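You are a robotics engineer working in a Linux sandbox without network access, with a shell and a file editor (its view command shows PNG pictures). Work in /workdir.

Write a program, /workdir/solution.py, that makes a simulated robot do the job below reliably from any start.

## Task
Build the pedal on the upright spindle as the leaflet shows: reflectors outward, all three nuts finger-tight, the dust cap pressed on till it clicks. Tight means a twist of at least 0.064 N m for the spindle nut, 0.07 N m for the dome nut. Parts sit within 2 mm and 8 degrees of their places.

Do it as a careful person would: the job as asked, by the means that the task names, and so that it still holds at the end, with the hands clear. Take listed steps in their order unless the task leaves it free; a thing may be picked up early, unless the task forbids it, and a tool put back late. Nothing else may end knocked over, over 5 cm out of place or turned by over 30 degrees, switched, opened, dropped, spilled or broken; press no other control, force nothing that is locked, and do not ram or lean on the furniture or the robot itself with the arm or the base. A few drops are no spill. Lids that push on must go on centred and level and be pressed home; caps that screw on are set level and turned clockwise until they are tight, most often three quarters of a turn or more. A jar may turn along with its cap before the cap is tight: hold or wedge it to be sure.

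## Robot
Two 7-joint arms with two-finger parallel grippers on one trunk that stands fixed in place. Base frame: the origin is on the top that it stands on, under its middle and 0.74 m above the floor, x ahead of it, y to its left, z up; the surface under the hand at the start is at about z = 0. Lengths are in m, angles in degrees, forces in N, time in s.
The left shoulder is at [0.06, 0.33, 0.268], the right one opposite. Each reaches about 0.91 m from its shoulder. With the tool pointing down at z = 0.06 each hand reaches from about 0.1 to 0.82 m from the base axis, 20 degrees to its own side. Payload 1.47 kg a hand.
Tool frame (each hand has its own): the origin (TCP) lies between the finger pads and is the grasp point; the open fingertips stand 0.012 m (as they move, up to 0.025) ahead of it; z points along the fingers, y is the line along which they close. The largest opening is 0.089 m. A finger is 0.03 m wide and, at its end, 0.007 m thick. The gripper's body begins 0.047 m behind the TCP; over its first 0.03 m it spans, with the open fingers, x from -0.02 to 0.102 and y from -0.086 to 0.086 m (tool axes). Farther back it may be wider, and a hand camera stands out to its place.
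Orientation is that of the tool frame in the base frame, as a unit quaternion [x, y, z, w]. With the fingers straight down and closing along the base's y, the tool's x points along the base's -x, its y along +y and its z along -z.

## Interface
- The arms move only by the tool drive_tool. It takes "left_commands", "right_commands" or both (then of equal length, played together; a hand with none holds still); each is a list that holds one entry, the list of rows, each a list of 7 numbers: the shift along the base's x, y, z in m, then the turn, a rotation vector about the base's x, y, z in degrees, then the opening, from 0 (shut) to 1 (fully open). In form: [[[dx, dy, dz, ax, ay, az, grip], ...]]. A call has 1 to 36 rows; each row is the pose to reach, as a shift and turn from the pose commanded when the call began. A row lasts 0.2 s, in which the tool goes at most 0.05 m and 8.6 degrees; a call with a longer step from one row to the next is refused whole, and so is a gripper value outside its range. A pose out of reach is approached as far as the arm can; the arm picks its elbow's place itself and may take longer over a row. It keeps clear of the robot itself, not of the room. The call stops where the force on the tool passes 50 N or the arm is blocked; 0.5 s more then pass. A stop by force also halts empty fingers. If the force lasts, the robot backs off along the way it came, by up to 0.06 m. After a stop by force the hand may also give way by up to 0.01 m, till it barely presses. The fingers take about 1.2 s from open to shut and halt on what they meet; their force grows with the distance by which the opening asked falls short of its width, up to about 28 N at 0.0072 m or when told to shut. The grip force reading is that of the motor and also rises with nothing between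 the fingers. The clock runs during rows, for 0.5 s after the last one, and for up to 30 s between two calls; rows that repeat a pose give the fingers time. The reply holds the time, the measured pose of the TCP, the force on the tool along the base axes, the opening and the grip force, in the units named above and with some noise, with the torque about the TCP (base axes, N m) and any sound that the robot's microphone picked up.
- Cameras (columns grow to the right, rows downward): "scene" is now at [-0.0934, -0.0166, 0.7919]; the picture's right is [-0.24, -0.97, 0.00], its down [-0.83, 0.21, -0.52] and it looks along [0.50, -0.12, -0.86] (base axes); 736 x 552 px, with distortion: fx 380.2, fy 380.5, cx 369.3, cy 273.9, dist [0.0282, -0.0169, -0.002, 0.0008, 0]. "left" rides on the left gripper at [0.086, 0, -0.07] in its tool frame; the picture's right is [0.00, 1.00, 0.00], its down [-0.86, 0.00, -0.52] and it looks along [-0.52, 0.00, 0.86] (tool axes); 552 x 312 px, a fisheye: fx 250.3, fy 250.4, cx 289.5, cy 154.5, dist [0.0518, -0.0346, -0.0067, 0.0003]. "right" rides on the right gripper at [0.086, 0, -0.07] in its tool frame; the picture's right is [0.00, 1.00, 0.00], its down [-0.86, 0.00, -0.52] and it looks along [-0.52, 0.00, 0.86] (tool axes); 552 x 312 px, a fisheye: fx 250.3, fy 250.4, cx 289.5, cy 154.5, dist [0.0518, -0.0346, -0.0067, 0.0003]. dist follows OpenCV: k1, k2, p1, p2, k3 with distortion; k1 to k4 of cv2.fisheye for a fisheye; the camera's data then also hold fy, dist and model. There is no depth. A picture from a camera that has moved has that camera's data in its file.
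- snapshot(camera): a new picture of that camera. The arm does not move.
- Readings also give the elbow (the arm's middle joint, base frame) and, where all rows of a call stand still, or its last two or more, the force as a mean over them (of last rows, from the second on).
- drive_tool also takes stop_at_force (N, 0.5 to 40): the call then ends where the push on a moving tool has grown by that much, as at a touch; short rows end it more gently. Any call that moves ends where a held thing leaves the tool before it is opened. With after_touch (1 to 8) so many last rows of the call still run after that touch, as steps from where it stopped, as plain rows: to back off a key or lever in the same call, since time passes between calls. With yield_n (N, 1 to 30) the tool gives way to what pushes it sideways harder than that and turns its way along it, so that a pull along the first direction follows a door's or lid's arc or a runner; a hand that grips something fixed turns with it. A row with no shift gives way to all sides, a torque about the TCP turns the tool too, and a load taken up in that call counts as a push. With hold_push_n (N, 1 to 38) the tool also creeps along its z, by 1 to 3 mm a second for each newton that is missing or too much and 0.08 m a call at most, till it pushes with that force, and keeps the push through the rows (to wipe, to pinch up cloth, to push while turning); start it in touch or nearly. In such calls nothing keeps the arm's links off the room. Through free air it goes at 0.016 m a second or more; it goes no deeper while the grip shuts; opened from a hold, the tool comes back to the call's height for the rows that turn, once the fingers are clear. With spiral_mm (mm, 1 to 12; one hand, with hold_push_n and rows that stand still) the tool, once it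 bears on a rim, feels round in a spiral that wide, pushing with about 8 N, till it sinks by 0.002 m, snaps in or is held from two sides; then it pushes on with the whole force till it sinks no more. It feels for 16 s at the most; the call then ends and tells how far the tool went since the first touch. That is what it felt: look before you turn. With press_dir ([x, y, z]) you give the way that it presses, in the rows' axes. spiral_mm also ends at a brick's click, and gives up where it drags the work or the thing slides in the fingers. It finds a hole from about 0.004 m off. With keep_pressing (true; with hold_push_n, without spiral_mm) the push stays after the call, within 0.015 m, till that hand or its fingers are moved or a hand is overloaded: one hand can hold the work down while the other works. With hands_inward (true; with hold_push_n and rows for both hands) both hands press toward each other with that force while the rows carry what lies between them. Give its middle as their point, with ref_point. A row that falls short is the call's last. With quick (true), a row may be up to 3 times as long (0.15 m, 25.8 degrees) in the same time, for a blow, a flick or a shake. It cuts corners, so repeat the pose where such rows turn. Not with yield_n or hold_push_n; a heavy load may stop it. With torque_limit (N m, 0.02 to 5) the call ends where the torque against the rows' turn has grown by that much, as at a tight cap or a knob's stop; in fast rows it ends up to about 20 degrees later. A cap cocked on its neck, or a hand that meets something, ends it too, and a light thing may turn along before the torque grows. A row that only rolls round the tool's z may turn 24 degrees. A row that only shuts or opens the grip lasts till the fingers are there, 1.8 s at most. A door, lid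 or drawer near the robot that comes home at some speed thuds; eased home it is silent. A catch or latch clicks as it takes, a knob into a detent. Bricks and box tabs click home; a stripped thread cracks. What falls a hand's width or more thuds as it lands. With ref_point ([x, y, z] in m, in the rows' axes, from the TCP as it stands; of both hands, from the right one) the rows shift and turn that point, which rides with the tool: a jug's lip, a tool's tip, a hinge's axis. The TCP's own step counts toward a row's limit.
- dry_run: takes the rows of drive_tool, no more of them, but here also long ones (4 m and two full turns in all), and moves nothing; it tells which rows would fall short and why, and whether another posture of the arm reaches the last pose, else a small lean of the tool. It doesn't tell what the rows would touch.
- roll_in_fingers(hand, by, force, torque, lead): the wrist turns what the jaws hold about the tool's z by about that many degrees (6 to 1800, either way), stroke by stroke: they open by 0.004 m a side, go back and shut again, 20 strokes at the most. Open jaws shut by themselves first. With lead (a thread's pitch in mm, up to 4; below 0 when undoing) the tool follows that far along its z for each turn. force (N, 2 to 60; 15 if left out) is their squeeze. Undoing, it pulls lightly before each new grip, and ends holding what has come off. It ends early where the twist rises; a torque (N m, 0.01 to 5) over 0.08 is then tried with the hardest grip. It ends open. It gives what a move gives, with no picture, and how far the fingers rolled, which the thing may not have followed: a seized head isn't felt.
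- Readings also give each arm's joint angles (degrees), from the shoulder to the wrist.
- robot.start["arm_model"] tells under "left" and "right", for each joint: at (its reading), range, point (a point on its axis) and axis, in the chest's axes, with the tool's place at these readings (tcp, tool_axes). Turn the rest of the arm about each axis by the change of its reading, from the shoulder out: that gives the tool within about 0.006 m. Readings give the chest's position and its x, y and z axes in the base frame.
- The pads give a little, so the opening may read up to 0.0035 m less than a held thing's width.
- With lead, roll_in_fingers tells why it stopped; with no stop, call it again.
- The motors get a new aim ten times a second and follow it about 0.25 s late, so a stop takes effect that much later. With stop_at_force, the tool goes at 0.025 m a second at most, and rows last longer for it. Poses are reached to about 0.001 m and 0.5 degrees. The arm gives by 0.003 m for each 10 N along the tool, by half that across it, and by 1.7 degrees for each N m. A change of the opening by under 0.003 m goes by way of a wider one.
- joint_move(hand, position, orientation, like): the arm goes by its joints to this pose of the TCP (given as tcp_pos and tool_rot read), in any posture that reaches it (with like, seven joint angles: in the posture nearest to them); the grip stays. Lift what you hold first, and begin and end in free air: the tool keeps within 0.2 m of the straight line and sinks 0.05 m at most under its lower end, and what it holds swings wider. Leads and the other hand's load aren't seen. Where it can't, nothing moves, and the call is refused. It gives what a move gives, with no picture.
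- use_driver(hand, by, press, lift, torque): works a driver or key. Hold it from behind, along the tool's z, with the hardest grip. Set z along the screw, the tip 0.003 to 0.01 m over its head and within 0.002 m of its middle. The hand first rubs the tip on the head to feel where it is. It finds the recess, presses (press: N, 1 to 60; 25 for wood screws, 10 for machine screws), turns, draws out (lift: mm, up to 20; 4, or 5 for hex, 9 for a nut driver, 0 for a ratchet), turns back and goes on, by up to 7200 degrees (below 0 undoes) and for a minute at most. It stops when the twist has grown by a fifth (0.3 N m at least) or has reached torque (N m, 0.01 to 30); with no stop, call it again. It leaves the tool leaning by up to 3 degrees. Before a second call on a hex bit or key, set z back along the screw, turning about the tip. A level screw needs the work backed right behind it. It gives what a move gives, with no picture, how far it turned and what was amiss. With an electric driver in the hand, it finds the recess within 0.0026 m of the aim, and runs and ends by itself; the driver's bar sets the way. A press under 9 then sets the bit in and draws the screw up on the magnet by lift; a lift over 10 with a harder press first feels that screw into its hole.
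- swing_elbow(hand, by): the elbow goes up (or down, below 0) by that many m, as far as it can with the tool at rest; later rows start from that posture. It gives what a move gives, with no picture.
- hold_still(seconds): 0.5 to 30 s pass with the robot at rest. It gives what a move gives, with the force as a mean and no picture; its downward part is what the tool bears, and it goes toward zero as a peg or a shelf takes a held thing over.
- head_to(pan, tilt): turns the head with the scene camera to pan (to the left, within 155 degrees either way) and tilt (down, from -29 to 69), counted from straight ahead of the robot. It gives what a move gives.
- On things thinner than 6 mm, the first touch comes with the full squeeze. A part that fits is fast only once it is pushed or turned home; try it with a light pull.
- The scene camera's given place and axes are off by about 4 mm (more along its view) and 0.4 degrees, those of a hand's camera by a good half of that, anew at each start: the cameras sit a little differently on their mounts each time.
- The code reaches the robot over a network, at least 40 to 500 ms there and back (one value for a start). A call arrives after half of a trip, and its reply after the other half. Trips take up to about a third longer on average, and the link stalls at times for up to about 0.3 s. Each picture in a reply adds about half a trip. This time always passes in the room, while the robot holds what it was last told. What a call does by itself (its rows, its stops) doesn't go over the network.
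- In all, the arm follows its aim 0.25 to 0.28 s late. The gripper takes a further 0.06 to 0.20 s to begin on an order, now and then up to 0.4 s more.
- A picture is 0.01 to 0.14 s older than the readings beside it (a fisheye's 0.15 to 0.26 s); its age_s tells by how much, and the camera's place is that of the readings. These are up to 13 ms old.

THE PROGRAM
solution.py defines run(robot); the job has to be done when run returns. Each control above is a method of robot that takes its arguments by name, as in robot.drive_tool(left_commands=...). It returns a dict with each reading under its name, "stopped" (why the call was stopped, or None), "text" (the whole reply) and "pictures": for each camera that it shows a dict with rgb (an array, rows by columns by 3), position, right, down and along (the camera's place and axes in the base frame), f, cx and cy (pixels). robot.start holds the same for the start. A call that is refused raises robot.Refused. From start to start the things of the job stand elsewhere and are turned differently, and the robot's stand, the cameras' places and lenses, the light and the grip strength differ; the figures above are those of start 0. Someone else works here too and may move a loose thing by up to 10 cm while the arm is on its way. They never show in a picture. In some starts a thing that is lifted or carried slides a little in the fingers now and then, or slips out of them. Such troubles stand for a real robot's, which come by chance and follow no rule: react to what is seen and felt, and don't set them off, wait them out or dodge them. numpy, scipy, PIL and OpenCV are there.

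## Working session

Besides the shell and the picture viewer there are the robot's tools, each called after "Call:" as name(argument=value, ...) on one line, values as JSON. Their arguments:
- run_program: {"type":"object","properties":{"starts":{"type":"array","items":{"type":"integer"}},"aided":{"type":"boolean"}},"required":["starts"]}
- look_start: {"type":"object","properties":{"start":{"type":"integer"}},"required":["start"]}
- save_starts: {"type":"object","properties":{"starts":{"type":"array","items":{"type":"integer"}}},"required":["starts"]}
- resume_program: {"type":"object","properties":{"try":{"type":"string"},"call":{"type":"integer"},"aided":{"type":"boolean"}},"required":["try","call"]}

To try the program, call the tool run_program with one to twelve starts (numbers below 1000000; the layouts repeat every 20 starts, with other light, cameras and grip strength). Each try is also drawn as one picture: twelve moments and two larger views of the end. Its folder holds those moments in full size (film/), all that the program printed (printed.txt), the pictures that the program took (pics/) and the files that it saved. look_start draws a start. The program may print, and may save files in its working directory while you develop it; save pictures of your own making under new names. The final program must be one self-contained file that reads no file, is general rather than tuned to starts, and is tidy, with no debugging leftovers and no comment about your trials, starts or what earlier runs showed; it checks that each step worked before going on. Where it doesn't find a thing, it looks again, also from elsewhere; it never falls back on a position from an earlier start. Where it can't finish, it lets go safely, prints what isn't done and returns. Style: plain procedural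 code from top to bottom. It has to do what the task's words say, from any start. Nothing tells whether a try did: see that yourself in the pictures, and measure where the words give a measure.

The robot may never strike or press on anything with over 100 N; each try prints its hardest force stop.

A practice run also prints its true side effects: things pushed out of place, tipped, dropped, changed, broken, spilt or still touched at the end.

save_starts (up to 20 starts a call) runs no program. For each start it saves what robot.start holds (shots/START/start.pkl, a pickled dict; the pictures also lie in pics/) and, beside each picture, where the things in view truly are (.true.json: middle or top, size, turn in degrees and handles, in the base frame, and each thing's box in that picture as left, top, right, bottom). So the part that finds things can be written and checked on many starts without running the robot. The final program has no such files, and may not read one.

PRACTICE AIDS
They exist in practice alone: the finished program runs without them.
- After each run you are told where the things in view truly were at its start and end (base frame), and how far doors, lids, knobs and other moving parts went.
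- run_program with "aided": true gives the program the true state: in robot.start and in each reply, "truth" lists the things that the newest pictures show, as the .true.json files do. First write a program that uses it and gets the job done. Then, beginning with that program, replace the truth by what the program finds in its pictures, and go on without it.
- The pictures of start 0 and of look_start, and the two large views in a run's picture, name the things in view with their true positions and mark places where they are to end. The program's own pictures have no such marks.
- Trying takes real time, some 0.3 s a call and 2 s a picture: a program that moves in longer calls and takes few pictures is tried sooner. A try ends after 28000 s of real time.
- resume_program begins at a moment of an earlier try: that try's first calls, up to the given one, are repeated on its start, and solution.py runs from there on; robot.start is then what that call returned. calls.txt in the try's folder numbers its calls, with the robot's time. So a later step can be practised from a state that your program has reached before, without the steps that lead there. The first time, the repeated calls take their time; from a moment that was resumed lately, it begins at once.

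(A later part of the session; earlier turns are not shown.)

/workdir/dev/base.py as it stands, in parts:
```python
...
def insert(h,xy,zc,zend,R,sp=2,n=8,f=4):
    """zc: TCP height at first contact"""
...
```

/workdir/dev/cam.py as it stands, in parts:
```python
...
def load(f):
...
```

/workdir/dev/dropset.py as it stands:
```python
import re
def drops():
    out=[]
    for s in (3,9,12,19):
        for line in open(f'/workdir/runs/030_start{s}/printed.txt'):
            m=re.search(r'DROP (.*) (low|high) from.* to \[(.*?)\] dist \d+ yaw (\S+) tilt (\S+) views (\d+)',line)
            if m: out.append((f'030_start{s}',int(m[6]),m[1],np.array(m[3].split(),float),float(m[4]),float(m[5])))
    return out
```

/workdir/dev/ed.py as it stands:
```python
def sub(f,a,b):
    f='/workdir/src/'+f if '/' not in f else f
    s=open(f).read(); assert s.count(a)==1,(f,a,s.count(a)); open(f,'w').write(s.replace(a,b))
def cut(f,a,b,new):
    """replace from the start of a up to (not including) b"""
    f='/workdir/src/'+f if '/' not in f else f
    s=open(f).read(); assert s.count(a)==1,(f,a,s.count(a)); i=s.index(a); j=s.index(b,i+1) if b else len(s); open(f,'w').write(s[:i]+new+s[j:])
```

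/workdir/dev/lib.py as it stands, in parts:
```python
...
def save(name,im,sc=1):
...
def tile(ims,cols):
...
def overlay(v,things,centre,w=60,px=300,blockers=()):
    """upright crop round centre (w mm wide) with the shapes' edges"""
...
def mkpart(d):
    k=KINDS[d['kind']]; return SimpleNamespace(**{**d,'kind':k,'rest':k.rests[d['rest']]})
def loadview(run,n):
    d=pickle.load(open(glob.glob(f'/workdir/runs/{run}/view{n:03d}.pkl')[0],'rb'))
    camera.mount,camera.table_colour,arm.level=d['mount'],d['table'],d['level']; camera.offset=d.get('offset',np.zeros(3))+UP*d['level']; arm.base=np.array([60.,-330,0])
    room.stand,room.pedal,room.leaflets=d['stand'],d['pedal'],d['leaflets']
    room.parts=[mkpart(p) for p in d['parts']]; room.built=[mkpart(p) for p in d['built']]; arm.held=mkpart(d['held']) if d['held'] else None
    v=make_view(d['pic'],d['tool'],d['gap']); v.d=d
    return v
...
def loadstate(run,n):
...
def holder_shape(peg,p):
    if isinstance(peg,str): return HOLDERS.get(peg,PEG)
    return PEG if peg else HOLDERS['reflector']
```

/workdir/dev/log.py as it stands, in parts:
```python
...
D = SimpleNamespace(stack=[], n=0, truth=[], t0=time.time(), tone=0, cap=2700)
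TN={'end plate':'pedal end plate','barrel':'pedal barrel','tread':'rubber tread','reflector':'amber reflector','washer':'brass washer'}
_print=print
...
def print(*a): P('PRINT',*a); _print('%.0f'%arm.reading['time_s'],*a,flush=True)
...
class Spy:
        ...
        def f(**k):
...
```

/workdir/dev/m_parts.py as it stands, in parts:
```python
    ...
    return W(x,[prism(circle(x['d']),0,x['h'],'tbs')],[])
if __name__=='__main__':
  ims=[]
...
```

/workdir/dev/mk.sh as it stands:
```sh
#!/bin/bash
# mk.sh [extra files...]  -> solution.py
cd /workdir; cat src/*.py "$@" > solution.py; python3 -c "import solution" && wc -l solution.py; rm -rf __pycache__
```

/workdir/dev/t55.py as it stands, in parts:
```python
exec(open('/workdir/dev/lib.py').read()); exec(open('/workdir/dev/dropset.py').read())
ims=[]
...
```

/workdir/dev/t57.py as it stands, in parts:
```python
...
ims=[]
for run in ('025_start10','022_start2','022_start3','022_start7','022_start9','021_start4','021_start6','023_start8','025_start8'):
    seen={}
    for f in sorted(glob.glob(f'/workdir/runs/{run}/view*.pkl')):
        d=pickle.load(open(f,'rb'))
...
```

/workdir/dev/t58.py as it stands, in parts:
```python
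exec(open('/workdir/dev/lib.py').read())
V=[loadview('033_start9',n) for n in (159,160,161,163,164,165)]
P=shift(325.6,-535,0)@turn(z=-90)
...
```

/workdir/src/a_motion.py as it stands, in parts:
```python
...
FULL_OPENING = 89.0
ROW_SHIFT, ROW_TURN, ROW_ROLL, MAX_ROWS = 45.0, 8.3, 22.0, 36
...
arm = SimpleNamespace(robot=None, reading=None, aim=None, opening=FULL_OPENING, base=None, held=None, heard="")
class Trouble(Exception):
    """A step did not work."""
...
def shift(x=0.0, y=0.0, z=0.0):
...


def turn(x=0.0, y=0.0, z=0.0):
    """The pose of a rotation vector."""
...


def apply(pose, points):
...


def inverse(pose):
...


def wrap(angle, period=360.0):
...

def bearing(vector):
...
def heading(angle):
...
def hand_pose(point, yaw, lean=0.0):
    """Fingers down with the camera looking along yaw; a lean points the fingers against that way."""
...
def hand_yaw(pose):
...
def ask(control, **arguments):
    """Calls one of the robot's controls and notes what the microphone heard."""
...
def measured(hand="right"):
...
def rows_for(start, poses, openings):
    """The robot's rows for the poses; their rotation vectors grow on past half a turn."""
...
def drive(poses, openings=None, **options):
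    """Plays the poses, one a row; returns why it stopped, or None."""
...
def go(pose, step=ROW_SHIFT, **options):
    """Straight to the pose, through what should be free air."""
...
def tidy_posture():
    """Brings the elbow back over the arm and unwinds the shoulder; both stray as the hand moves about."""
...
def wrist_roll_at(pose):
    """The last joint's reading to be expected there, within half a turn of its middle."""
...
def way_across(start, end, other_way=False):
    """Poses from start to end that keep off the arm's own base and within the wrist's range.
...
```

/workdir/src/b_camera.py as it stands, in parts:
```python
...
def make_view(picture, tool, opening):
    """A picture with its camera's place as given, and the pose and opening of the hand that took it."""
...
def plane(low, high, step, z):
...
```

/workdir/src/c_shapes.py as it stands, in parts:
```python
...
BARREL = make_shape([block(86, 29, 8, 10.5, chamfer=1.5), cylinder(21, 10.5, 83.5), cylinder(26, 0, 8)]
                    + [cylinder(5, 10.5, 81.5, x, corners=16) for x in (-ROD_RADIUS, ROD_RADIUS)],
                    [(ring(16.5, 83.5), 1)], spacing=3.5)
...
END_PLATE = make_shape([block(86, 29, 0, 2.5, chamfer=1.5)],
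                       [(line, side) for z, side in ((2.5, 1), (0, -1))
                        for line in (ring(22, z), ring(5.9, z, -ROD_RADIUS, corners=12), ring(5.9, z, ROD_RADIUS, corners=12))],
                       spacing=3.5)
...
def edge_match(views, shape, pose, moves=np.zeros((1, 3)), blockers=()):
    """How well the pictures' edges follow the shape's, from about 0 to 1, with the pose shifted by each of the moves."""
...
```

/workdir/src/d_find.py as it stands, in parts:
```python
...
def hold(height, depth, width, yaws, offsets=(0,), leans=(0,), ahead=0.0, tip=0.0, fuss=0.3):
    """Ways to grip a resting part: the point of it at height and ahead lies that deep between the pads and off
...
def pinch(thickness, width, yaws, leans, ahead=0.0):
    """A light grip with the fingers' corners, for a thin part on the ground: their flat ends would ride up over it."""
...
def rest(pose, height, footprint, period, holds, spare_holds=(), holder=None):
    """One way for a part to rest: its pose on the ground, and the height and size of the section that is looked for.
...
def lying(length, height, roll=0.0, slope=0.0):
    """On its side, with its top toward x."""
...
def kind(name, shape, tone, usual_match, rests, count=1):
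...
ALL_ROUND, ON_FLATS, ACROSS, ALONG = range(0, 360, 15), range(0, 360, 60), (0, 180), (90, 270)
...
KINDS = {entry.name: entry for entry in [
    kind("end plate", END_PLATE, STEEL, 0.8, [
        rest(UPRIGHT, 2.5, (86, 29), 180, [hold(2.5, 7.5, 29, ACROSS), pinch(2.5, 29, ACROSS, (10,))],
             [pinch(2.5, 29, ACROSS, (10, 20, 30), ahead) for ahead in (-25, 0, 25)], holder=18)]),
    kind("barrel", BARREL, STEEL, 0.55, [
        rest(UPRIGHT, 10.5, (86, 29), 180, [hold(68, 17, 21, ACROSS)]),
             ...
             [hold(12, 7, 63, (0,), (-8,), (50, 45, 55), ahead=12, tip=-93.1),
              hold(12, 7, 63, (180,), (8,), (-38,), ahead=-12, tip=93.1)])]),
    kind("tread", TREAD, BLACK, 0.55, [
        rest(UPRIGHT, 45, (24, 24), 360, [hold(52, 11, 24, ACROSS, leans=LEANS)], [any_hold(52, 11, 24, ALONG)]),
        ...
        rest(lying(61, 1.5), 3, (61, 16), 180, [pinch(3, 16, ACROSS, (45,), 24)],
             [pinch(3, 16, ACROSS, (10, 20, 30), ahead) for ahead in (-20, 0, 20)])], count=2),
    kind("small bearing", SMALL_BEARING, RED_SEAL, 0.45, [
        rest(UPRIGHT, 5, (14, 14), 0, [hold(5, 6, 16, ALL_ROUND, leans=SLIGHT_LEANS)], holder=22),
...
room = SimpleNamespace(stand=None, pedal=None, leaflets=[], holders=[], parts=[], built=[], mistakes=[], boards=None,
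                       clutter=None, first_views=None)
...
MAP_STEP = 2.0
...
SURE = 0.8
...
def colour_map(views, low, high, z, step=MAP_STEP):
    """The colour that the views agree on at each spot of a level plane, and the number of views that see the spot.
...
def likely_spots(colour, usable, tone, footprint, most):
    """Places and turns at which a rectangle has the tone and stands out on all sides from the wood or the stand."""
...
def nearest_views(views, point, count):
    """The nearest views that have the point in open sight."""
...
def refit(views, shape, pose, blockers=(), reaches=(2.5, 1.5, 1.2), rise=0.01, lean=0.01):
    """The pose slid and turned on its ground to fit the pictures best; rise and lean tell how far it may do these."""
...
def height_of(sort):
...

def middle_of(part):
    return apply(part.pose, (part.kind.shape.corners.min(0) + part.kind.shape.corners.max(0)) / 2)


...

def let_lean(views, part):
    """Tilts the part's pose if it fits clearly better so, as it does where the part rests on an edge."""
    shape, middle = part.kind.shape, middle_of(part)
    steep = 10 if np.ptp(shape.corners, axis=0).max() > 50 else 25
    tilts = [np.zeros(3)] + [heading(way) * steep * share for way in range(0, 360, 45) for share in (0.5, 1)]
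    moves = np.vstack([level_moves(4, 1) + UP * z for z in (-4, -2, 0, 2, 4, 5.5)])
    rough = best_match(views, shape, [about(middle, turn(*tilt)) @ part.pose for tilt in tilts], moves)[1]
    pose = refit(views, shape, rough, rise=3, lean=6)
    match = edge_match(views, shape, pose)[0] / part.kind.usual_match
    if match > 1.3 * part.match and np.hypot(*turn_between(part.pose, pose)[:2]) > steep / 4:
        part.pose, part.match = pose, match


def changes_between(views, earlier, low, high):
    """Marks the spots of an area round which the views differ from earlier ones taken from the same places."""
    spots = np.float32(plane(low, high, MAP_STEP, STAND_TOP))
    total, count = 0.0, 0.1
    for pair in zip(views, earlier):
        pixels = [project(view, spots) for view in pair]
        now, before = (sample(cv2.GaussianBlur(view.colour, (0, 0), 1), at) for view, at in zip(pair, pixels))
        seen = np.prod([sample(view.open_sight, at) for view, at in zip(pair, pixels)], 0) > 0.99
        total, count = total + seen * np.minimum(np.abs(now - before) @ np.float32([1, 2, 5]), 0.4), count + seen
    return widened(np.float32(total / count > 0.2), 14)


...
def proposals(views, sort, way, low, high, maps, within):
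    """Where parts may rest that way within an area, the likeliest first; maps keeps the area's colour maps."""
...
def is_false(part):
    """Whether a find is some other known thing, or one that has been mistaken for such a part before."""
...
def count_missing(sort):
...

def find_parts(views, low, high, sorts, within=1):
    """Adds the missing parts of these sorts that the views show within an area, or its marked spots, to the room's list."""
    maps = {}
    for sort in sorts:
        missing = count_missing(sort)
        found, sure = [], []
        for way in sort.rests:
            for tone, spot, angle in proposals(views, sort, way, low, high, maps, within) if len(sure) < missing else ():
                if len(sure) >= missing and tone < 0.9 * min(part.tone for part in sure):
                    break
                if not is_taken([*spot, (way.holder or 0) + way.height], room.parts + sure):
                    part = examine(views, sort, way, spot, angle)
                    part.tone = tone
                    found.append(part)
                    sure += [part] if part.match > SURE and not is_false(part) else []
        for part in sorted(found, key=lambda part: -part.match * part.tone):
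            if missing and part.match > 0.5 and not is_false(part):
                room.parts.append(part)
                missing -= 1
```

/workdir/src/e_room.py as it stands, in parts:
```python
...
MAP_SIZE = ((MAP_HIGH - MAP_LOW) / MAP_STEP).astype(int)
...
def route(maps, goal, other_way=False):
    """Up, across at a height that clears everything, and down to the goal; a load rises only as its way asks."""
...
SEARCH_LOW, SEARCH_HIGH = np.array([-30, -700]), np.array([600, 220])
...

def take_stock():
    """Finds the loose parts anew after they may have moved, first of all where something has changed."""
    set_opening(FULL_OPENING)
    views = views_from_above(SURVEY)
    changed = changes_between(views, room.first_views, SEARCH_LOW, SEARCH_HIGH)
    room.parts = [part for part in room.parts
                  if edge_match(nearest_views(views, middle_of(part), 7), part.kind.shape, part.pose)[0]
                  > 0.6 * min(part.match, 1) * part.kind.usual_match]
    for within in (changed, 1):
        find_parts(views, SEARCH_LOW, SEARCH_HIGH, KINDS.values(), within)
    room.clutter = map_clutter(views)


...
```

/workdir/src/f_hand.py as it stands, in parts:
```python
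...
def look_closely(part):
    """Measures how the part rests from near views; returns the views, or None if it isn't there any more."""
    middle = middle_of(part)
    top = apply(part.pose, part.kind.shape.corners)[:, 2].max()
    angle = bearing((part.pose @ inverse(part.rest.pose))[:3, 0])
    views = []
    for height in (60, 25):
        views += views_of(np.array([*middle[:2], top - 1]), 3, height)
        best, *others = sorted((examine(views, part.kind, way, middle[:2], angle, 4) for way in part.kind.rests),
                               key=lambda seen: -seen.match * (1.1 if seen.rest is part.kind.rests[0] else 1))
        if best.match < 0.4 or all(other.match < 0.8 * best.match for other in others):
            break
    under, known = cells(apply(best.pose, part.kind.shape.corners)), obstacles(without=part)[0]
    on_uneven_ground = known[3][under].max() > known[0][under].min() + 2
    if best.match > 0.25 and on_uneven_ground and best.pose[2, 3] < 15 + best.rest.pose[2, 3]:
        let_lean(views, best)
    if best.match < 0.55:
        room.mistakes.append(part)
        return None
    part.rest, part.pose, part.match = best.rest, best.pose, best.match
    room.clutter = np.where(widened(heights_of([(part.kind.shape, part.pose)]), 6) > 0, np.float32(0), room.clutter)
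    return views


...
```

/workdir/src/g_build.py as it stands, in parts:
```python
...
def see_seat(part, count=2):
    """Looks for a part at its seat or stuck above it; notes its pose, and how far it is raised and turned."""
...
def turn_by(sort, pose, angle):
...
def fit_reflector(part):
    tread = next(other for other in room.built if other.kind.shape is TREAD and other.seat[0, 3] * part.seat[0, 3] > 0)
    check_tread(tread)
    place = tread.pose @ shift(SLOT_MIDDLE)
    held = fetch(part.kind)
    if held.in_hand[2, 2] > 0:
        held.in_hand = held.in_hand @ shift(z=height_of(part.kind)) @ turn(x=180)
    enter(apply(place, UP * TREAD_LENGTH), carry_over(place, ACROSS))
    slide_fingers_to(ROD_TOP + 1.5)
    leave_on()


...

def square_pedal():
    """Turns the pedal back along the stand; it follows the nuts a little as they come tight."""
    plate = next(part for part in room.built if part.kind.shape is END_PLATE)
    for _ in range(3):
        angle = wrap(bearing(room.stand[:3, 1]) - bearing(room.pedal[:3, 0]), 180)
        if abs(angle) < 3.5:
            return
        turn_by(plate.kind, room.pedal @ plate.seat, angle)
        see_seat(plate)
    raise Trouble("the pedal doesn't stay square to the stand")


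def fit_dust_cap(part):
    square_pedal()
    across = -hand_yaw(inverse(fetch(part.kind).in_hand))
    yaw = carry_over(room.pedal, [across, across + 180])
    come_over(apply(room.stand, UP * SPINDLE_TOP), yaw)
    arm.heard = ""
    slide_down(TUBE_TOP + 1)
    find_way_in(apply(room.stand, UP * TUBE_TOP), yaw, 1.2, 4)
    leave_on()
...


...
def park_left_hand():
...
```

```bash
cd /workdir; export OMP_NUM_THREADS=1 OPENBLAS_NUM_THREADS=1; python3 - <<'E'
import sys; sys.path.insert(0,'dev')
from ed import *
cut('g_build.py','def square_pedal():','def fit_dust_cap','''def turn_to_square():
    return wrap(bearing(room.stand[:3, 1]) - bearing(room.pedal[:3, 0]), 180)


def square_pedal():
    """Turns the pedal back along the stand; it follows the nuts a little as they come tight."""
    plate = next(part for part in room.built if part.kind.shape is END_PLATE)
    for _ in range(3):
        if abs(turn_to_square()) > 3:
            turn_by(plate.kind, room.pedal @ plate.seat, turn_to_square())
            see_seat(plate)
    if abs(turn_to_square()) > 6:
        raise Trouble("the pedal doesn't stay square to the stand")


''')
sub('d_find.py','def changes_between(','''def examine_freely(views, sort, spot):
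    """The part of that sort that fits best near the spot at any height and lean, as where it has fallen on other things."""
    low, high = spot - 100, spot + 100
    near = np.linalg.norm(plane(low, high, MAP_STEP, 0)[..., :2] - spot, axis=-1) < 10 + 0.5 * size_of(sort)
    starts = []
    for level in range(3, 50, 9):
        colour, count = colour_map(views, low, high, level)
        for way in sort.rests if level else ():
            for tone, place, angle in likely_spots(colour, (count > 1) * near, sort.tone, way.footprint, 2):
                starts.append((tone * (level > way.height - 6), way, shift(*low + place, level - way.height) @ turn(z=angle)))
    found = []
    for way in sort.rests:
        turns = np.arange(0, max(way.period, 1), 180 if way.footprint[0] > 50 else 45)
        best_starts = sorted((start for start in starts if start[1] is way and start[0] > 0), key=lambda start: -start[0])
        for (_, _, ground), yaw in product(best_starts[:4], turns):
            pose = refit(views, sort.shape, ground @ turn(z=yaw) @ way.pose, (), (8, 6, 4, 3, 2, 1.5, 1.2), 10, 20)
            found.append(SimpleNamespace(kind=sort, rest=way, pose=pose, match=edge_match(views, sort.shape, pose)[0] / sort.usual_match))
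    return max(found, key=lambda part: part.match, default=None)


def changes_between(''')
sub('d_find.py','def middle_of(part):','''def size_of(sort):
    return np.ptp(sort.shape.corners, axis=0).max()


def middle_of(part):''')
E
cat > dev/t59.py <<'E'
exec(open('/workdir/dev/lib.py').read()); exec(open('/workdir/dev/dropset.py').read())
import re
TN={'end plate':'pedal end plate','barrel':'pedal barrel','tread':'rubber tread','reflector':'amber reflector','washer':'brass washer'}
cases=[(r,[n,n+1,n+2],name,c,tilt) for r,n,name,c,yaw,tilt in drops()]
def add(run,ns,name):
    for n in ns:
        d=pickle.load(open(f'/workdir/runs/{run}/view{n:03d}.pkl','rb'))
        ts=[t for t in d['truth'] if t['name']==TN.get(name,name) and t['centre'][2]<0.06]
        t=min(ts,key=lambda t:np.linalg.norm(np.array(t['centre'])*1000-d['tool'][:3,3]))
        cases.append((run,[n,n+1,n+2],name,np.array(t['centre'])*1000,t['tilt']))
add('033_start12',[179,187,196,211,234,244,254,264,280],'reflector'); add('033_start9',[159,178],'end plate')
add('025_start10',[35,51,83],'barrel'); add('022_start2',[80,83],'barrel')
if __name__=='__main__':
  ims=[]; rng=np.random.default_rng(0)
  for run,ns,name,c,tilt in cases[int(sys.argv[1])::2]:
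    if name in sys.argv[2:]: continue
    V=[loadview(run,j) for j in ns]; k=KINDS[name]; spot=c[:2]+heading(rng.uniform(0,360))[:2]*0.25*size_of(k)
    t0=time.process_time(); best=examine_freely(V,k,spot)
    if best is None: print(run,ns[0],name,c,tilt,'NONE'); continue
    err=middle_of(best)-c; t=np.degrees(np.arccos(best.pose[2,2]))
    bad=np.abs(err).max()>2 or best.match<0.7
    print(run,ns[0],name,c,tilt,'rest',[r is best.rest for r in k.rests].index(True),'%.2f'%best.match,err,'%.0f'%t,'%.1fs'%(time.process_time()-t0),'BAD' if bad else '')
    if bad: ims+=[overlay(v,[(k.shape,best.pose)],c,max(45,1.3*np.ptp(k.shape.corners,axis=0).max()),200) for v in V]
  if ims: save('a'+sys.argv[1],tile(ims,9))
E
python3 dev/t59.py 0 > /tmp/o0 & python3 dev/t59.py 1 > /tmp/o1; wait; cat /tmp/o0 /tmp/o1 | sed 's/  */ /g' | sort -k3,4 | cut -c5-150
```

```text
start12 34 barrel [ 256. -143. 42.] 0.0 rest 0 1.19 [-0.21 -0.13 -0.73] 0 6.5s 
start3 34 barrel [ 286. -125. 42.] 0.0 rest 0 1.24 [ 0.66 0.04 -0.36] 0 4.7s 
start9 34 barrel [ 250. -441. 43.] 5.0 rest 0 1.22 [ 0.08 -0.09 -0.79] 4 5.3s 
start2 80 barrel [355. -64. 47.] 99 rest 1 0.40 [ 5.14 3.41 -6.7 ] 82 6.1s BAD
start2 83 barrel [355. -64. 47.] 99 rest 0 0.18 [-1.46 -9.94 36.43] 7 4.6s BAD
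start10 35 barrel [393. -71. 26.] 72 rest 1 0.74 [ 1.57 0.29 -2.03] 70 5.4s BAD
start10 51 barrel [393. -71. 26.] 72 rest 0 0.26 [-54.2 -28.04 6.51] 18 4.6s BAD
start10 83 barrel [393. -71. 26.] 72 rest 0 0.21 [-58.21 -22.81 2.77] 4 5.1s BAD
start19 34 barrel [492. -72. 42.] 0.0 rest 0 1.21 [ 0.39 -0.87 -0.8 ] 0 5.3s 
start12 124 dome nut [171. -44. 7.] 0.0 rest 0 0.85 [ 0.63 0.29 -0.36] 1 2.9s 
start12 146 dome nut [160. -38. 7.] 0.0 rest 1 0.87 [ 1.19 0.94 -3.22] 83 4.3s BAD
start19 110 dome nut [ 499. -372. 6.] 90.0 rest 1 1.50 [-1.17 -0.01 0.41] 81 3.9s 
start19 124 dome nut [ 298. -197. 7.] 0.0 rest 0 1.19 [ 0.62 -0.42 -0.17] 2 3.5s 
start3 121 dome nut [ 302. -158. 6.] 90.0 rest 1 1.08 [ 0.46 -0.03 0.08] 89 4.0s 
start3 129 dome nut [ 436. -197. 6.] 90.0 rest 0 1.21 [1.3 0.06 1.73] 7 2.8s 
start9 105 dome nut [ 350. -423. 13.] 0.0 rest 0 0.78 [ 0.49 -0.33 -1.19] 13 3.4s 
start9 97 dome nut [ 379. -392. 13.] 0.0 rest 0 1.03 [-0.26 0.04 0.54] 3 3.1s 
start12 173 dust cap [361. -45. 20.] 180.0 rest 0 0.86 [-0.33 0.35 1.66] 1 4.0s 
start19 141 dust cap [ 313. -159. 10.] 0.0 rest 0 1.01 [ 0.29 -0.17 0.02] 2 4.2s 
start3 146 dust cap [443. -60. 22.] 90.0 rest 1 0.75 [ 1.19 -1.49 0.76] 90 4.3s 
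start12 104 end plate [ 234. -252. 1.] 180.0 rest 0 0.82 [-0.25 -0.32 0.28] 0 2.6s 
start19 98 end plate [ 354. -305. 1.] 0.0 rest 0 0.98 [ 0.5 -0.76 0.14] 1 2.1s 
start3 110 end plate [259. -81. 8.] 170.0 rest 0 1.01 [0.58 0.05 0.28] 10 2.2s 
start9 89 end plate [ 331. -535. 19.] 0.0 rest 0 1.02 [-0.23 -0.12 0.29] 0 2.2s 
start9 159 end plate [ 356. -473. 11.] 180 rest 0 0.95 [-0.72 0.38 0.11] 0 2.1s 
start9 178 end plate [ 347. -470. 11.] 168 rest 0 0.86 [-0.81 0.27 -0.22] 12 2.1s 
start12 26 large bearing [301. -13. 13.] 0.0 rest 0 1.86 [-0.12 0.44 0.33] 1 1.9s 
start19 26 large bearing [ 349. -161. 3.] 0.0 rest 0 2.03 [-0.24 -0.67 0.19] 3 2.9s 
start3 26 large bearing [308. -2. 25.] 0.0 rest 0 1.71 [-0.06 -0.81 0.01] 2 2.6s 
start9 26 large bearing [ 213. -251. 13.] 180.0 rest 0 1.89 [-0.41 0.23 -0.28] 1 2.0s 
start12 88 reflector [ 413. -208. 8.] 90.0 rest 1 1.05 [-4.29 -0.98 -7.96] 90 5.3s BAD
start12 96 reflector [ 478. -239. 2.] 90.0 rest 1 1.77 [-0.39 -0.15 -0.27] 89 4.4s 
start19 82 reflector [ 396. -386. 12.] 90.0 rest 1 1.50 [ 0.16 -0.69 -0.68] 90 4.5s 
start19 90 reflector [ 415. -394. 14.] 94.0 rest 1 1.65 [-0.1 -0.57 -0.66] 94 4.4s 
start3 88 reflector [ 365. -225. 14.] 114.0 rest 1 1.66 [ 0.03 -0.47 0.65] 65 4.5s 
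start3 96 reflector [ 387. -325. 12.] 90.0 rest 1 1.45 [-0.27 -0.22 1.56] 90 3.9s 
start9 73 reflector [ 422. -500. 12.] 90.0 rest 1 1.72 [-0.54 -0.01 -0.62] 90 3.6s 
start9 81 reflector [ 412. -502. 19.] 105.0 rest 1 1.74 [-0.4 -0.68 -0.27] 105 4.5s 
start12 179 reflector [ 364. -372. 24.] 94 rest 1 1.80 [0.25 0.22 0.33] 86 3.8s 
start12 187 reflector [ 364. -371. 24.] 94 rest 1 1.77 [ 0.13 -0.47 -0.04] 86 4.0s 
start12 196 reflector [ 359. -368. 24.] 94 rest 1 1.13 [-2.41 -1.04 -3.38] 88 4.1s BAD
start12 211 reflector [ 356. -368. 24.] 94 rest 1 1.15 [-4.48 -0.01 1.62] 85 3.6s BAD
start12 234 reflector [ 357. -365. 24.] 94 rest 1 1.80 [-0.07 -0.08 -0.25] 86 4.0s 
start12 244 reflector [ 357. -365. 24.] 94 rest 1 1.80 [ 0. -0.24 0.15] 86 3.7s 
start12 254 reflector [ 358. -365. 24.] 94 rest 1 1.77 [ 0.29 -0.03 0.33] 93 4.1s 
start12 264 reflector [ 358. -365. 24.] 94 rest 1 1.75 [0.1 0.01 0.01] 86 4.2s 
start12 280 reflector [ 366. -371. 18.] 80 rest 1 1.75 [0.04 0.22 0.18] 100 3.7s 
start12 42 small bearing [286. -59. 25.] 0.0 rest 0 1.16 [ 0.25 0.04 -0.45] 4 1.4s 
start19 42 small bearing [ 342. -193. 9.] 180.0 rest 0 1.29 [-0.24 -0.57 -0.65] 5 2.1s 
start3 48 small bearing [325. -62. 18.] 90.0 rest 1 0.91 [-0.68 -0.19 -0.43] 92 2.0s 
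start9 42 small bearing [ 320. -359. 14.] 90.0 rest 1 0.37 [-5.62 1.66 -0.93] 90 1.1s BAD
start12 58 spindle nut [331. -41. 13.] 180.0 rest 0 1.22 [-0.02 0.21 0.88] 1 2.3s 
start19 58 spindle nut [376. -96. 13.] 180.0 rest 0 1.35 [-0.36 -0.14 0.51] 2 1.8s 
start3 64 spindle nut [396. -59. 13.] 180.0 rest 0 1.26 [0.6 0.09 0.82] 1 2.4s 
start12 66 tread [ 297. -175. 12.] 90.0 rest 1 0.94 [ 0.38 -0.05 -0.16] 90 5.0s 
start12 80 tread [ 290. -478. 31.] 0.0 rest 0 1.14 [0.58 0.68 0.16] 0 3.2s 
start19 66 tread [ 351. -349. 19.] 97.0 rest 1 1.07 [-0.16 -0.16 -0.92] 97 4.4s 
start19 74 tread [ 280. -306. 12.] 90.0 rest 1 1.06 [ 0.12 -0.9 -0.2 ] 90 4.4s 
start3 72 tread [ 399. -177. 15.] 90.0 rest 1 0.92 [ 0.12 -0.67 0.37] 90 3.2s 
start3 80 tread [ 61. -242. 12.] 90.0 rest 1 1.07 [-0.04 -0.32 0.08] 90 4.4s 
start9 65 tread [ 268. -329. 18.] 96.0 rest 1 0.91 [-0.67 0.26 0.35] 83 3.7s 
start12 50 washer [ 357. -126. 1.] 0.0 rest 0 1.49 [-0.44 0.32 -0.08] 6 0.4s 
start19 50 washer [ 348. -229. 129.] 41.0 NONE
start3 56 washer [ 348. -151. 7.] 180.0 rest 0 1.46 [0.04 0.64 0.8 ] 9 0.3s 
```

```bash
cd /workdir; export OMP_NUM_THREADS=1 OPENBLAS_NUM_THREADS=1; python3 - <<'E'
import sys; sys.path.insert(0,'dev')
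from ed import *
cut('d_find.py','def let_lean(','def changes_between(','''def examine_freely(views, sort, spot):
    """The part of that sort that fits best near the spot at any height and lean, as where it has fallen on other things.

    Its match is marked down, since so free a fit flatters it.
    """
    def fitted(way, start):
        pose = refit(views, sort.shape, start, (), (8, 6, 4, 3, 2, 1.5, 1.2), 10, 20)
        return SimpleNamespace(kind=sort, rest=way, pose=pose, match=0.8 * edge_match(views, sort.shape, pose)[0] / sort.usual_match)

    low, high = spot - 100, spot + 100
    near = np.linalg.norm(plane(low, high, MAP_STEP, 0)[..., :2] - spot, axis=-1) < 10 + 0.5 * size_of(sort)
    maps = {level: colour_map(views, low, high, level) for level in range(3, 50, 9)}
    found = []
    for way in sort.rests:
        starts = [(tone, shift(*low + place, level - way.height) @ turn(z=angle))
                  for level, (colour, count) in maps.items() if level > way.height - 6
                  for tone, place, angle in likely_spots(colour, (count > 1) * near, sort.tone, way.footprint, 2)]
        turns = np.arange(0, max(way.period, 1), 180 if way.footprint[0] > 50 else 45)
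        found += [fitted(way, ground @ turn(z=yaw) @ way.pose)
                  for (_, ground), yaw in product(sorted(starts, key=lambda start: -start[0])[:4], turns)]
    for rough in sorted(found, key=lambda part: -part.match)[:2]:
        found += [fitted(rough.rest, shift(z=z) @ rough.pose) for z in (-5, 5)]
    return sorted(found, key=lambda part: -part.match)[:1]


''')
sub('d_find.py','''    """The part of that sort that fits best near the spot at any height and lean, as where it has fallen on other things.

    Its match is marked down, since so free a fit flatters it.''','''    """A list of the part that fits best near the spot at any height and lean, as where it has fallen on other things.

    Its match is marked down, since so free a fit flatters it.''')
sub('d_find.py','''        for part in sorted(found, key=lambda part: -part.match * part.tone):
''','''        doubtful = [part for part in found if part.match < SURE and len(sure) < missing]
        for rough in sorted(doubtful, key=lambda part: -part.tone)[:3]:
            for part in examine_freely(nearest_views(views, middle_of(rough), 5), sort, middle_of(rough)[:2]):
                part.tone = rough.tone
                found += [part] * (size_of(sort) > 15)
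        for part in sorted(found, key=lambda part: -part.match * part.tone):
''')
sub('d_find.py','''        doubtful = [part for part in found if part.match < SURE and len(sure) < missing]
''','''        doubtful = [part for part in found if len(sure) < missing and size_of(sort) > 15 and not is_false(part)]
''')
sub('d_find.py','found += [part] * (size_of(sort) > 15)','found.append(part)')
sub('f_hand.py','''    if best.match > 0.25 and on_uneven_ground and best.pose[2, 3] < 15 + best.rest.pose[2, 3]:
        let_lean(views, best)
''','''    on_holder = best.pose[2, 3] > 15 + best.rest.pose[2, 3] and best.match > SURE
    if not on_holder and (on_uneven_ground or best.match < (0.9 if size_of(part.kind) > 50 else 0.55)):
        best = max([best, *examine_freely(views, part.kind, middle[:2])], key=lambda seen: seen.match)
''')
sub('d_find.py','''              hold(12, 7, 63, (180,), (8,), (-38,), ahead=-12, tip=93.1)])]),
''','''              hold(12, 7, 63, (180,), (8,), (-38,), ahead=-12, tip=93.1)]),
        rest(lying(83.5, 37.2, 0, 9.3), 38, (83, 21), 360,
             [hold(35, 14, 21, (0,), leans=(50, 45, 55), ahead=14, tip=-99.3),
              hold(35, 14, 21, (180,), leans=(-42,), ahead=-14, tip=99.3)])]),
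''')
sub('d_find.py','''             [pinch(3, 16, ACROSS, (10, 20, 30), ahead) for ahead in (-20, 0, 20)])], count=2),
''','''             [pinch(3, 16, ACROSS, (10, 20, 30), ahead) for ahead in (-20, 0, 20)]),
        rest(lying(61, 8, 90), 10, (61, 6), 180, [hold(12, 6, 3, ACROSS, (-8,), (45,), 24)])], count=2),
''')
sub('g_build.py','held.in_hand = held.in_hand @ shift(z=height_of(part.kind)) @ turn(x=180)','held.in_hand = held.in_hand @ inverse(held.rest.pose) @ turn(z=180) @ held.rest.pose')
s=open('dev/t59.py').read()
s=s.replace("best=examine_freely(V,k,spot)\n","best=(examine_freely(V,k,spot) or [None])[0]\n").replace("best.match<0.7","best.match<0.6")
s=s.replace("if name in sys.argv[2:]: continue","if sys.argv[2:] and name not in sys.argv[2:]: continue").replace("add('025_start10',[35,51,83],'barrel'); add('022_start2',[80,83],'barrel')","add('025_start10',[35,38],'barrel'); add('022_start2',[80],'barrel')")
open('dev/t59.py','w').write(s)
exec(open('dev/lib.py').read())
for r in KINDS['barrel'].rests: print(np.sort(apply(r.pose,BARREL.corners)[:,2])[[0,4,8,12]], apply(r.pose,[0,0,41.75]))
E
python3 dev/t59.py 0 reflector barrel > /tmp/o0 & python3 dev/t59.py 1 reflector barrel > /tmp/o1; wait; cat /tmp/o0 /tmp/o1 | sed 's/  */ /g' | sort -k3,4 | cut -c5-150; python3 dev/t57.py | cut -c1-200
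```

```text
[0. 0. 0. 0.] [ 0.    0.   41.75]
[-0.09  0.05  0.76  1.54] [ 0.   0.  12.7]
[-0.31 -0.12  0.41  1.3 ] [ 0.   0.  37.2]
start12 34 barrel [ 256. -143. 42.] 0.0 rest 0 0.95 [-0.21 -0.13 -0.7 ] 0 7.5s 
start3 34 barrel [ 286. -125. 42.] 0.0 rest 0 0.99 [ 0.66 0.03 -0.38] 0 7.8s 
start9 34 barrel [ 250. -441. 43.] 5.0 rest 0 0.97 [ 0.07 -0.09 -0.77] 4 6.7s 
start2 80 barrel [355. -64. 47.] 99 rest 2 0.80 [ 0.79 -0.24 -0.5 ] 100 7.3s 
start10 35 barrel [393. -71. 26.] 72 rest 1 0.59 [ 1.64 0.22 -2.28] 70 7.0s BAD
start10 38 barrel [393. -71. 26.] 72 NONE
start19 34 barrel [492. -72. 42.] 0.0 rest 0 0.97 [ 0.39 -0.88 -0.8 ] 0 8.0s 
start12 88 reflector [ 413. -208. 8.] 90.0 rest 2 1.39 [-0.39 -0.19 -0.24] 90 5.2s 
start12 96 reflector [ 478. -239. 2.] 90.0 rest 1 1.41 [-0.43 -0.17 -0.23] 89 4.9s 
start19 82 reflector [ 396. -386. 12.] 90.0 rest 1 1.20 [ 0.17 -0.68 -0.68] 90 5.5s 
start19 90 reflector [ 415. -394. 14.] 94.0 rest 1 1.32 [-0.15 -0.55 -0.63] 94 6.0s 
start3 88 reflector [ 365. -225. 14.] 114.0 rest 1 1.33 [ 0.02 -0.47 0.69] 65 5.0s 
start3 96 reflector [ 387. -325. 12.] 90.0 rest 1 1.16 [-0.28 -0.3 1.4 ] 91 5.7s 
start9 73 reflector [ 422. -500. 12.] 90.0 rest 1 1.37 [-0.54 0.01 -0.61] 90 4.9s 
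start9 81 reflector [ 412. -502. 19.] 105.0 rest 1 1.39 [-0.43 -0.69 -0.27] 105 5.8s 
start12 179 reflector [ 364. -372. 24.] 94 rest 1 1.44 [0.23 0.2 0.3 ] 86 5.1s 
start12 187 reflector [ 364. -371. 24.] 94 rest 1 1.41 [ 0.12 -0.47 -0.04] 86 5.5s 
start12 196 reflector [ 359. -368. 24.] 94 rest 1 1.44 [-0.37 -0.06 -0.11] 86 5.6s 
start12 211 reflector [ 356. -368. 24.] 94 rest 1 1.20 [0.37 0.31 0.95] 87 5.2s 
start12 234 reflector [ 357. -365. 24.] 94 rest 1 1.44 [-0.09 -0.07 -0.26] 94 5.8s 
start12 244 reflector [ 357. -365. 24.] 94 rest 1 1.44 [ 0.01 -0.24 0.16] 86 5.6s 
start12 254 reflector [ 358. -365. 24.] 94 rest 1 1.42 [-0.31 0.04 0.31] 93 5.0s 
start12 264 reflector [ 358. -365. 24.] 94 rest 1 1.40 [ 0.1 -0.01 0.02] 86 5.5s 
start12 280 reflector [ 366. -371. 18.] 80 rest 1 1.40 [0.04 0.21 0.15] 100 5.4s 
025_start10 [393. -71.  26.] (16.0, 72) [(223, 51), (223, 52), (227, 85), (232, 84), (246, 53), (251, 50), (268, 86), (277, 83)] 52
022_start2 [355. -64.  47.] (-79.0, 99) [(215, 84), (237, 83), (259, 85), (293, 81), (294, 82), (324, 80), (332, 105), (332, 65)] 46
022_start3 [214. -64.  13.] (30.0, 93) [(293, 229), (294, 237), (297, 131), (297, 377), (299, 400), (299, 354), (308, 312), (314, 376)] 348
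022_start7 [ 231. -147.   13.] (-6.0, 93) [(251, 70), (251, 73), (252, 75), (270, 72), (270, 71), (271, 74), (367, 58), (368, 79)] 46
022_start9 [ 101. -518.   13.] (-67.0, 93) [(252, 70), (253, 139), (254, 93), (254, 116), (255, 162), (257, 322), (258, 449), (258, 895)] 1426
```

```bash
cd /workdir; export OMP_NUM_THREADS=1 OPENBLAS_NUM_THREADS=1; cat > dev/t60.py <<'E'
exec(open('/workdir/dev/lib.py').read())
TN={'end plate':'pedal end plate','barrel':'pedal barrel','tread':'rubber tread','reflector':'amber reflector','washer':'brass washer'}
def stocks(run):
    ns=[int(f[-7:-4]) for f in sorted(glob.glob(f'/workdir/runs/{run}/view*.pkl'))[:200] if 'take_stock' in pickle.load(open(f,'rb'))['stack']]
    return [n for n in ns if n-1 not in ns]
for a in sys.argv[1:]:
    run,*n=a.split(':')
    for n in map(int,n or stocks(run)[:3]):
        try: loadstate(run,n)
        except Exception as e: print('nostate',e); loadview(run,n); room.holders=[]
        d=pickle.load(open(f'/workdir/runs/{run}/view{n:03d}.pkl','rb'))
        def mk(j):
            e=pickle.load(open(f'/workdir/runs/{run}/view{j:03d}.pkl','rb')); v=make_view(e['pic'],e['tool'],e['gap']); v.d=e; return v
        room.first_views=[mk(j) for j in range(15)]; V=[mk(j) for j in range(n,n+15)]
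        T={(t['name'],tuple(t['centre'])):t for v in V for t in v.d['truth']}.values()
        views_from_above=lambda p:V; set_opening=lambda o:0; map_clutter=lambda v:0; room.mistakes=[]
        if run.startswith('030'): room.built=[]
        old=list(room.parts); t0=time.process_time(); take_stock(); line=''
        for p in room.parts:
            if any(p is q for q in old): continue
            m=middle_of(p); ts=[t for t in T if t['name']==TN.get(p.kind.name,p.kind.name)]
            t=min(ts,key=lambda t:np.linalg.norm(m-np.array(t['centre'])*1000)) if ts else None
            line+=' | %s r%d %.2f d%s'%(p.kind.name,[r is p.rest for r in p.kind.rests].index(True),p.match,'%d t%d'%(np.linalg.norm(m-np.array(t['centre'])*1000),t['tilt']) if t else '?')
        print(run,n,'%.0fs'%(time.process_time()-t0),line,'MISSING',[k.name for k in KINDS.values() if count_missing(k)],flush=True)
E
timeout 560 python3 dev/t60.py 033_start12 033_start9 025_start10 022_start2 030_start3:149 > /tmp/o0 2>&1 & timeout 560 python3 dev/t60.py 033_start6 030_start9:202 030_start12:176 030_start19:144 > /tmp/o1 2>&1; wait; cat /tmp/o0 /tmp/o1 | cut -c1-420
```

```text
Traceback (most recent call last):
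  File "/workdir/dev/t60.py", line 18, in <module>
    old=list(room.parts); t0=time.process_time(); take_stock(); line=''
                                                  ~~~~~~~~~~^^
  File "<string>", line 1333, in take_stock
AttributeError: 'types.SimpleNamespace' object has no attribute 'match'
Traceback (most recent call last):
  File "/workdir/dev/t60.py", line 18, in <module>
    old=list(room.parts); t0=time.process_time(); take_stock(); line=''
                                                  ~~~~~~~~~~^^
  File "<string>", line 1333, in take_stock
AttributeError: 'types.SimpleNamespace' object has no attribute 'match'
```

```bash
cd /workdir; export OMP_NUM_THREADS=1 OPENBLAS_NUM_THREADS=1; sed -i "s/return SimpleNamespace(\*\*{\*\*d,'kind':k,/return SimpleNamespace(**{'match':1,**d,'kind':k,/" dev/lib.py
timeout 560 python3 dev/t60.py 033_start12 033_start9 025_start10 022_start2 030_start3:149 > /tmp/o0 2>&1 & timeout 560 python3 dev/t60.py 033_start6 030_start9:202 030_start12:176 030_start19:144 > /tmp/o1 2>&1; wait; cat /tmp/o0 /tmp/o1 | cut -c1-420
```

```text
033_start12 86 10s  | tread r1 1.22 d0 t90 MISSING []
033_start12 106 9s  | tread r1 1.21 d1 t90 MISSING []
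033_start12 149 13s  | reflector r1 1.00 d28 t94 MISSING []
033_start9 138 10s  | end plate r0 1.03 d1 t180 MISSING []
025_start10 35 194s  | tread r1 0.72 d0 t81 | small bearing r1 0.57 d137 t0 | dome nut r1 0.65 d555 t0 MISSING ['barrel']
025_start10 56 166s  | small bearing r1 0.56 d137 t0 | dome nut r1 0.66 d345 t0 MISSING ['barrel']
022_start2 65 82s  | barrel r2 0.76 d1 t99 | dome nut r1 0.65 d2 t90 MISSING []
033_start6 193 3s  | dome nut r0 1.07 d1 t90 MISSING []
030_start9 202 68s  | dust cap r0 0.64 d0 t0 | spindle nut r0 0.53 d522 t0 MISSING []
030_start12 176 82s  | end plate r0 0.97 d0 t180 | barrel r0 1.07 d0 t0 | tread r0 1.01 d0 t0 | tread r1 0.97 d0 t90 | dust cap r0 0.93 d0 t180 | reflector r1 1.74 d0 t90 | reflector r1 0.90 d5 t90 | small bearing r0 0.66 d46 t0 | large bearing r0 0.52 d11 t0 | washer r0 1.16 d0 t0 | spindle nut r0 1.00 d0 t180 | dome nut r0 0.93 d1 t0 | dome nut r1 0.53 d162 t0 MISSING []
030_start19 144 58s  | end plate r0 1.00 d0 t0 | barrel r0 1.02 d1 t0 | tread r1 1.28 d0 t90 | tread r1 0.86 d6 t96 | dust cap r0 1.03 d0 t0 | reflector r1 1.38 d2 t94 | small bearing r0 0.64 d32 t180 | large bearing r0 0.68 d34 t0 | washer r0 0.86 d186 t41 | spindle nut r0 1.11 d0 t180 | dome nut r0 0.97 d2 t90 | dome nut r0 0.80 d1 t0 | reflector r1 0.81 d21 t94 MISSING []
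```

```bash
cd /workdir; export OMP_NUM_THREADS=1 OPENBLAS_NUM_THREADS=1; cat > dev/t61.py <<'E'
exec(open('/workdir/dev/lib.py').read())
run,n='025_start10',35
loadstate(run,n)
def mk(j):
    e=pickle.load(open(f'/workdir/runs/{run}/view{j:03d}.pkl','rb')); v=make_view(e['pic'],e['tool'],e['gap']); v.d=e; return v
F=[mk(j) for j in range(15)]; V=[mk(j) for j in range(n,n+15)]
ch=changes_between(V,F,SEARCH_LOW,SEARCH_HIGH); k=KINDS['barrel']; maps={}
print([(p.kind.name,middle_of(p)[:2].round()) for p in room.parts])
for way in k.rests:
    print([(round(float(t),2),s,a) for t,s,a in proposals(V,k,way,SEARCH_LOW,SEARCH_HIGH,maps,ch)][:6])
W=nearest_views(V,[393,-71,26],5)
r=examine_freely(W,k,np.array([393,-71.]))[0]; print(middle_of(r),r.match,is_false(r))
save('a',tile([overlay(v,[(BARREL,r.pose)],[393,-71,26],160,300) for v in W]+[cv2.resize(ch*200.,(300,300))],6))
E
python3 dev/t61.py | sed 's/array//g; s/np.int64//g; s/  */ /g'
```

```text
[('end plate', ([ 221., -277.])), ('tread', ([386., -80.])), ('tread', ([ 73., -189.])), ('dust cap', ([333., -90.])), ('reflector', ([ 274., -310.])), ('reflector', ([ 275., -246.])), ('small bearing', ([108., -8.])), ('washer', ([154., 69.])), ('spindle nut', ([167., 2.])), ('dome nut', ([ 392., -128.])), ('dome nut', ([150., -99.]))]
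[(0.57, ([242., -48.]), (10)), (0.54, ([382., -40.]), (10)), (0.48, ([ 438., -142.]), (70)), (0.47, ([392., -64.]), (110)), (0.46, ([218., -56.]), (30)), (0.45, ([ 442., -102.]), (80))]
[(0.68, ([242., -52.]), (10)), (0.65, ([258., -52.]), (10)), (0.63, ([226., -56.]), (30)), (0.61, ([254., -58.]), (10)), (0.6, ([ 436., -144.]), (80)), (0.56, ([ 438., -136.]), (90))]
[(0.69, ([ 258., -100.]), (30)), (0.61, ([254., -58.]), (10)), (0.59, ([274., -92.]), (110)), (0.56, ([274., -74.]), (100)), (0.56, ([ 438., -136.]), (90)), (0.55, ([ 438., -108.]), (90))]
[393.53 -69.94 25.77] 0.5980259484220497 True
```

View /workdir/pics/a.png

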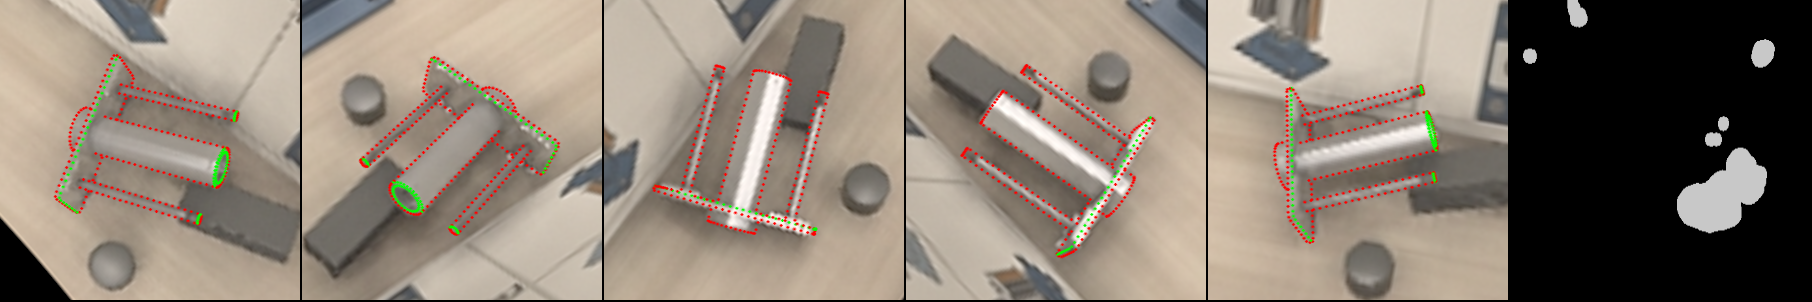

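```bash
cd /workdir; export OMP_NUM_THREADS=1 OPENBLAS_NUM_THREADS=1; python3 - <<'E'
import sys; sys.path.insert(0,'dev')
from ed import *
cut('d_find.py','        doubtful = [part','        for part in sorted(found, key=lambda part: -part.match * part.tone)','''        if len(sure) < missing and size_of(sort) > 15:
            found += odd_finds(views, [part for part in found if not is_false(part)])
''')
sub('d_find.py','def find_parts(','''def odd_finds(views, rough_finds):
    """Free fits near the likeliest of the rough finds."""
    spots, found = [], []
    for rough in sorted(rough_finds, key=lambda part: -part.tone):
        middle = middle_of(rough)
        if len(spots) < 6 and all(np.linalg.norm(middle[:2] - spot) > 0.5 * size_of(rough.kind) for spot in spots):
            spots.append(middle[:2])
            for part in examine_freely(nearest_views(views, middle, 5), rough.kind, middle[:2]):
                part.tone = rough.tone
                found.append(part)
    return found


def find_parts(''')
E
cat > dev/e14.py <<'E'

import time
np.set_printoptions(linewidth=220, suppress=True, precision=0)
def st(tag): print(tag,'%.1f'%arm.reading['time_s'],measured()[:3,3],'yaw %.0f'%hand_yaw(measured()),np.array(arm.reading['right_joint angles']),(arm.reading.get('stopped') or '')[:80])
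def run(robot):
    arm.robot, arm.reading, arm.held = robot, robot.start, None
    arm.aim, arm.opening = measured(), FULL_OPENING
    arm.base = np.array(robot.start["arm_model"]["right"]["point"][0]) * 1000
    room.boards = room.clutter = np.zeros(MAP_SIZE, np.float32); maps=[[room.boards]*6]*2
    park_left_hand(); st('start')
    drive(way_across(arm.aim,hand_pose([350,-200,250],60))); st('a')
    for yaw,lean in ((-90,0),(-120,0),(-32,0),(0,0),(0,20),(10,-30),(-20,45)):
        g=hand_pose([350,-150,200],yaw,lean); poses=route(maps,g); some=poses[::-int(np.ceil(len(poses) / MAX_ROWS))][::-1]
        rows=rows_for(arm.aim, some, [arm.opening] * len(some))
        r=ask('dry_run',right_commands=[rows]); print(yaw,lean,'roll %.0f'%wrist_roll_at(g),np.array(rows[-1]),r.get('right hand would fall short','ok')[:100])
    drive(way_across(arm.aim,hand_pose([350,-200,300],180))); st('b')
    for like in ([150,10,-120,120,0,70,0],[-110,10,140,120,0,70,0]):
        try:
            arm.reading=ask('joint_move',hand='right',position=(arm.aim[:3,3]/1000).tolist(),orientation=Rotation.from_matrix(arm.aim[:3,:3]).as_quat().tolist(),like=like); st('wound')
            go(shift(z=-80)@arm.aim); st('low')
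            tidy_posture(); st('tidy'); go(shift(z=80)@arm.aim); st('up')
        except Trouble as e: print(e)
E
dev/mk.sh dev/e14.py; (timeout 500 python3 dev/t60.py 025_start10:35 > /tmp/o0 2>&1 &)
```

```text
2230 solution.py
```

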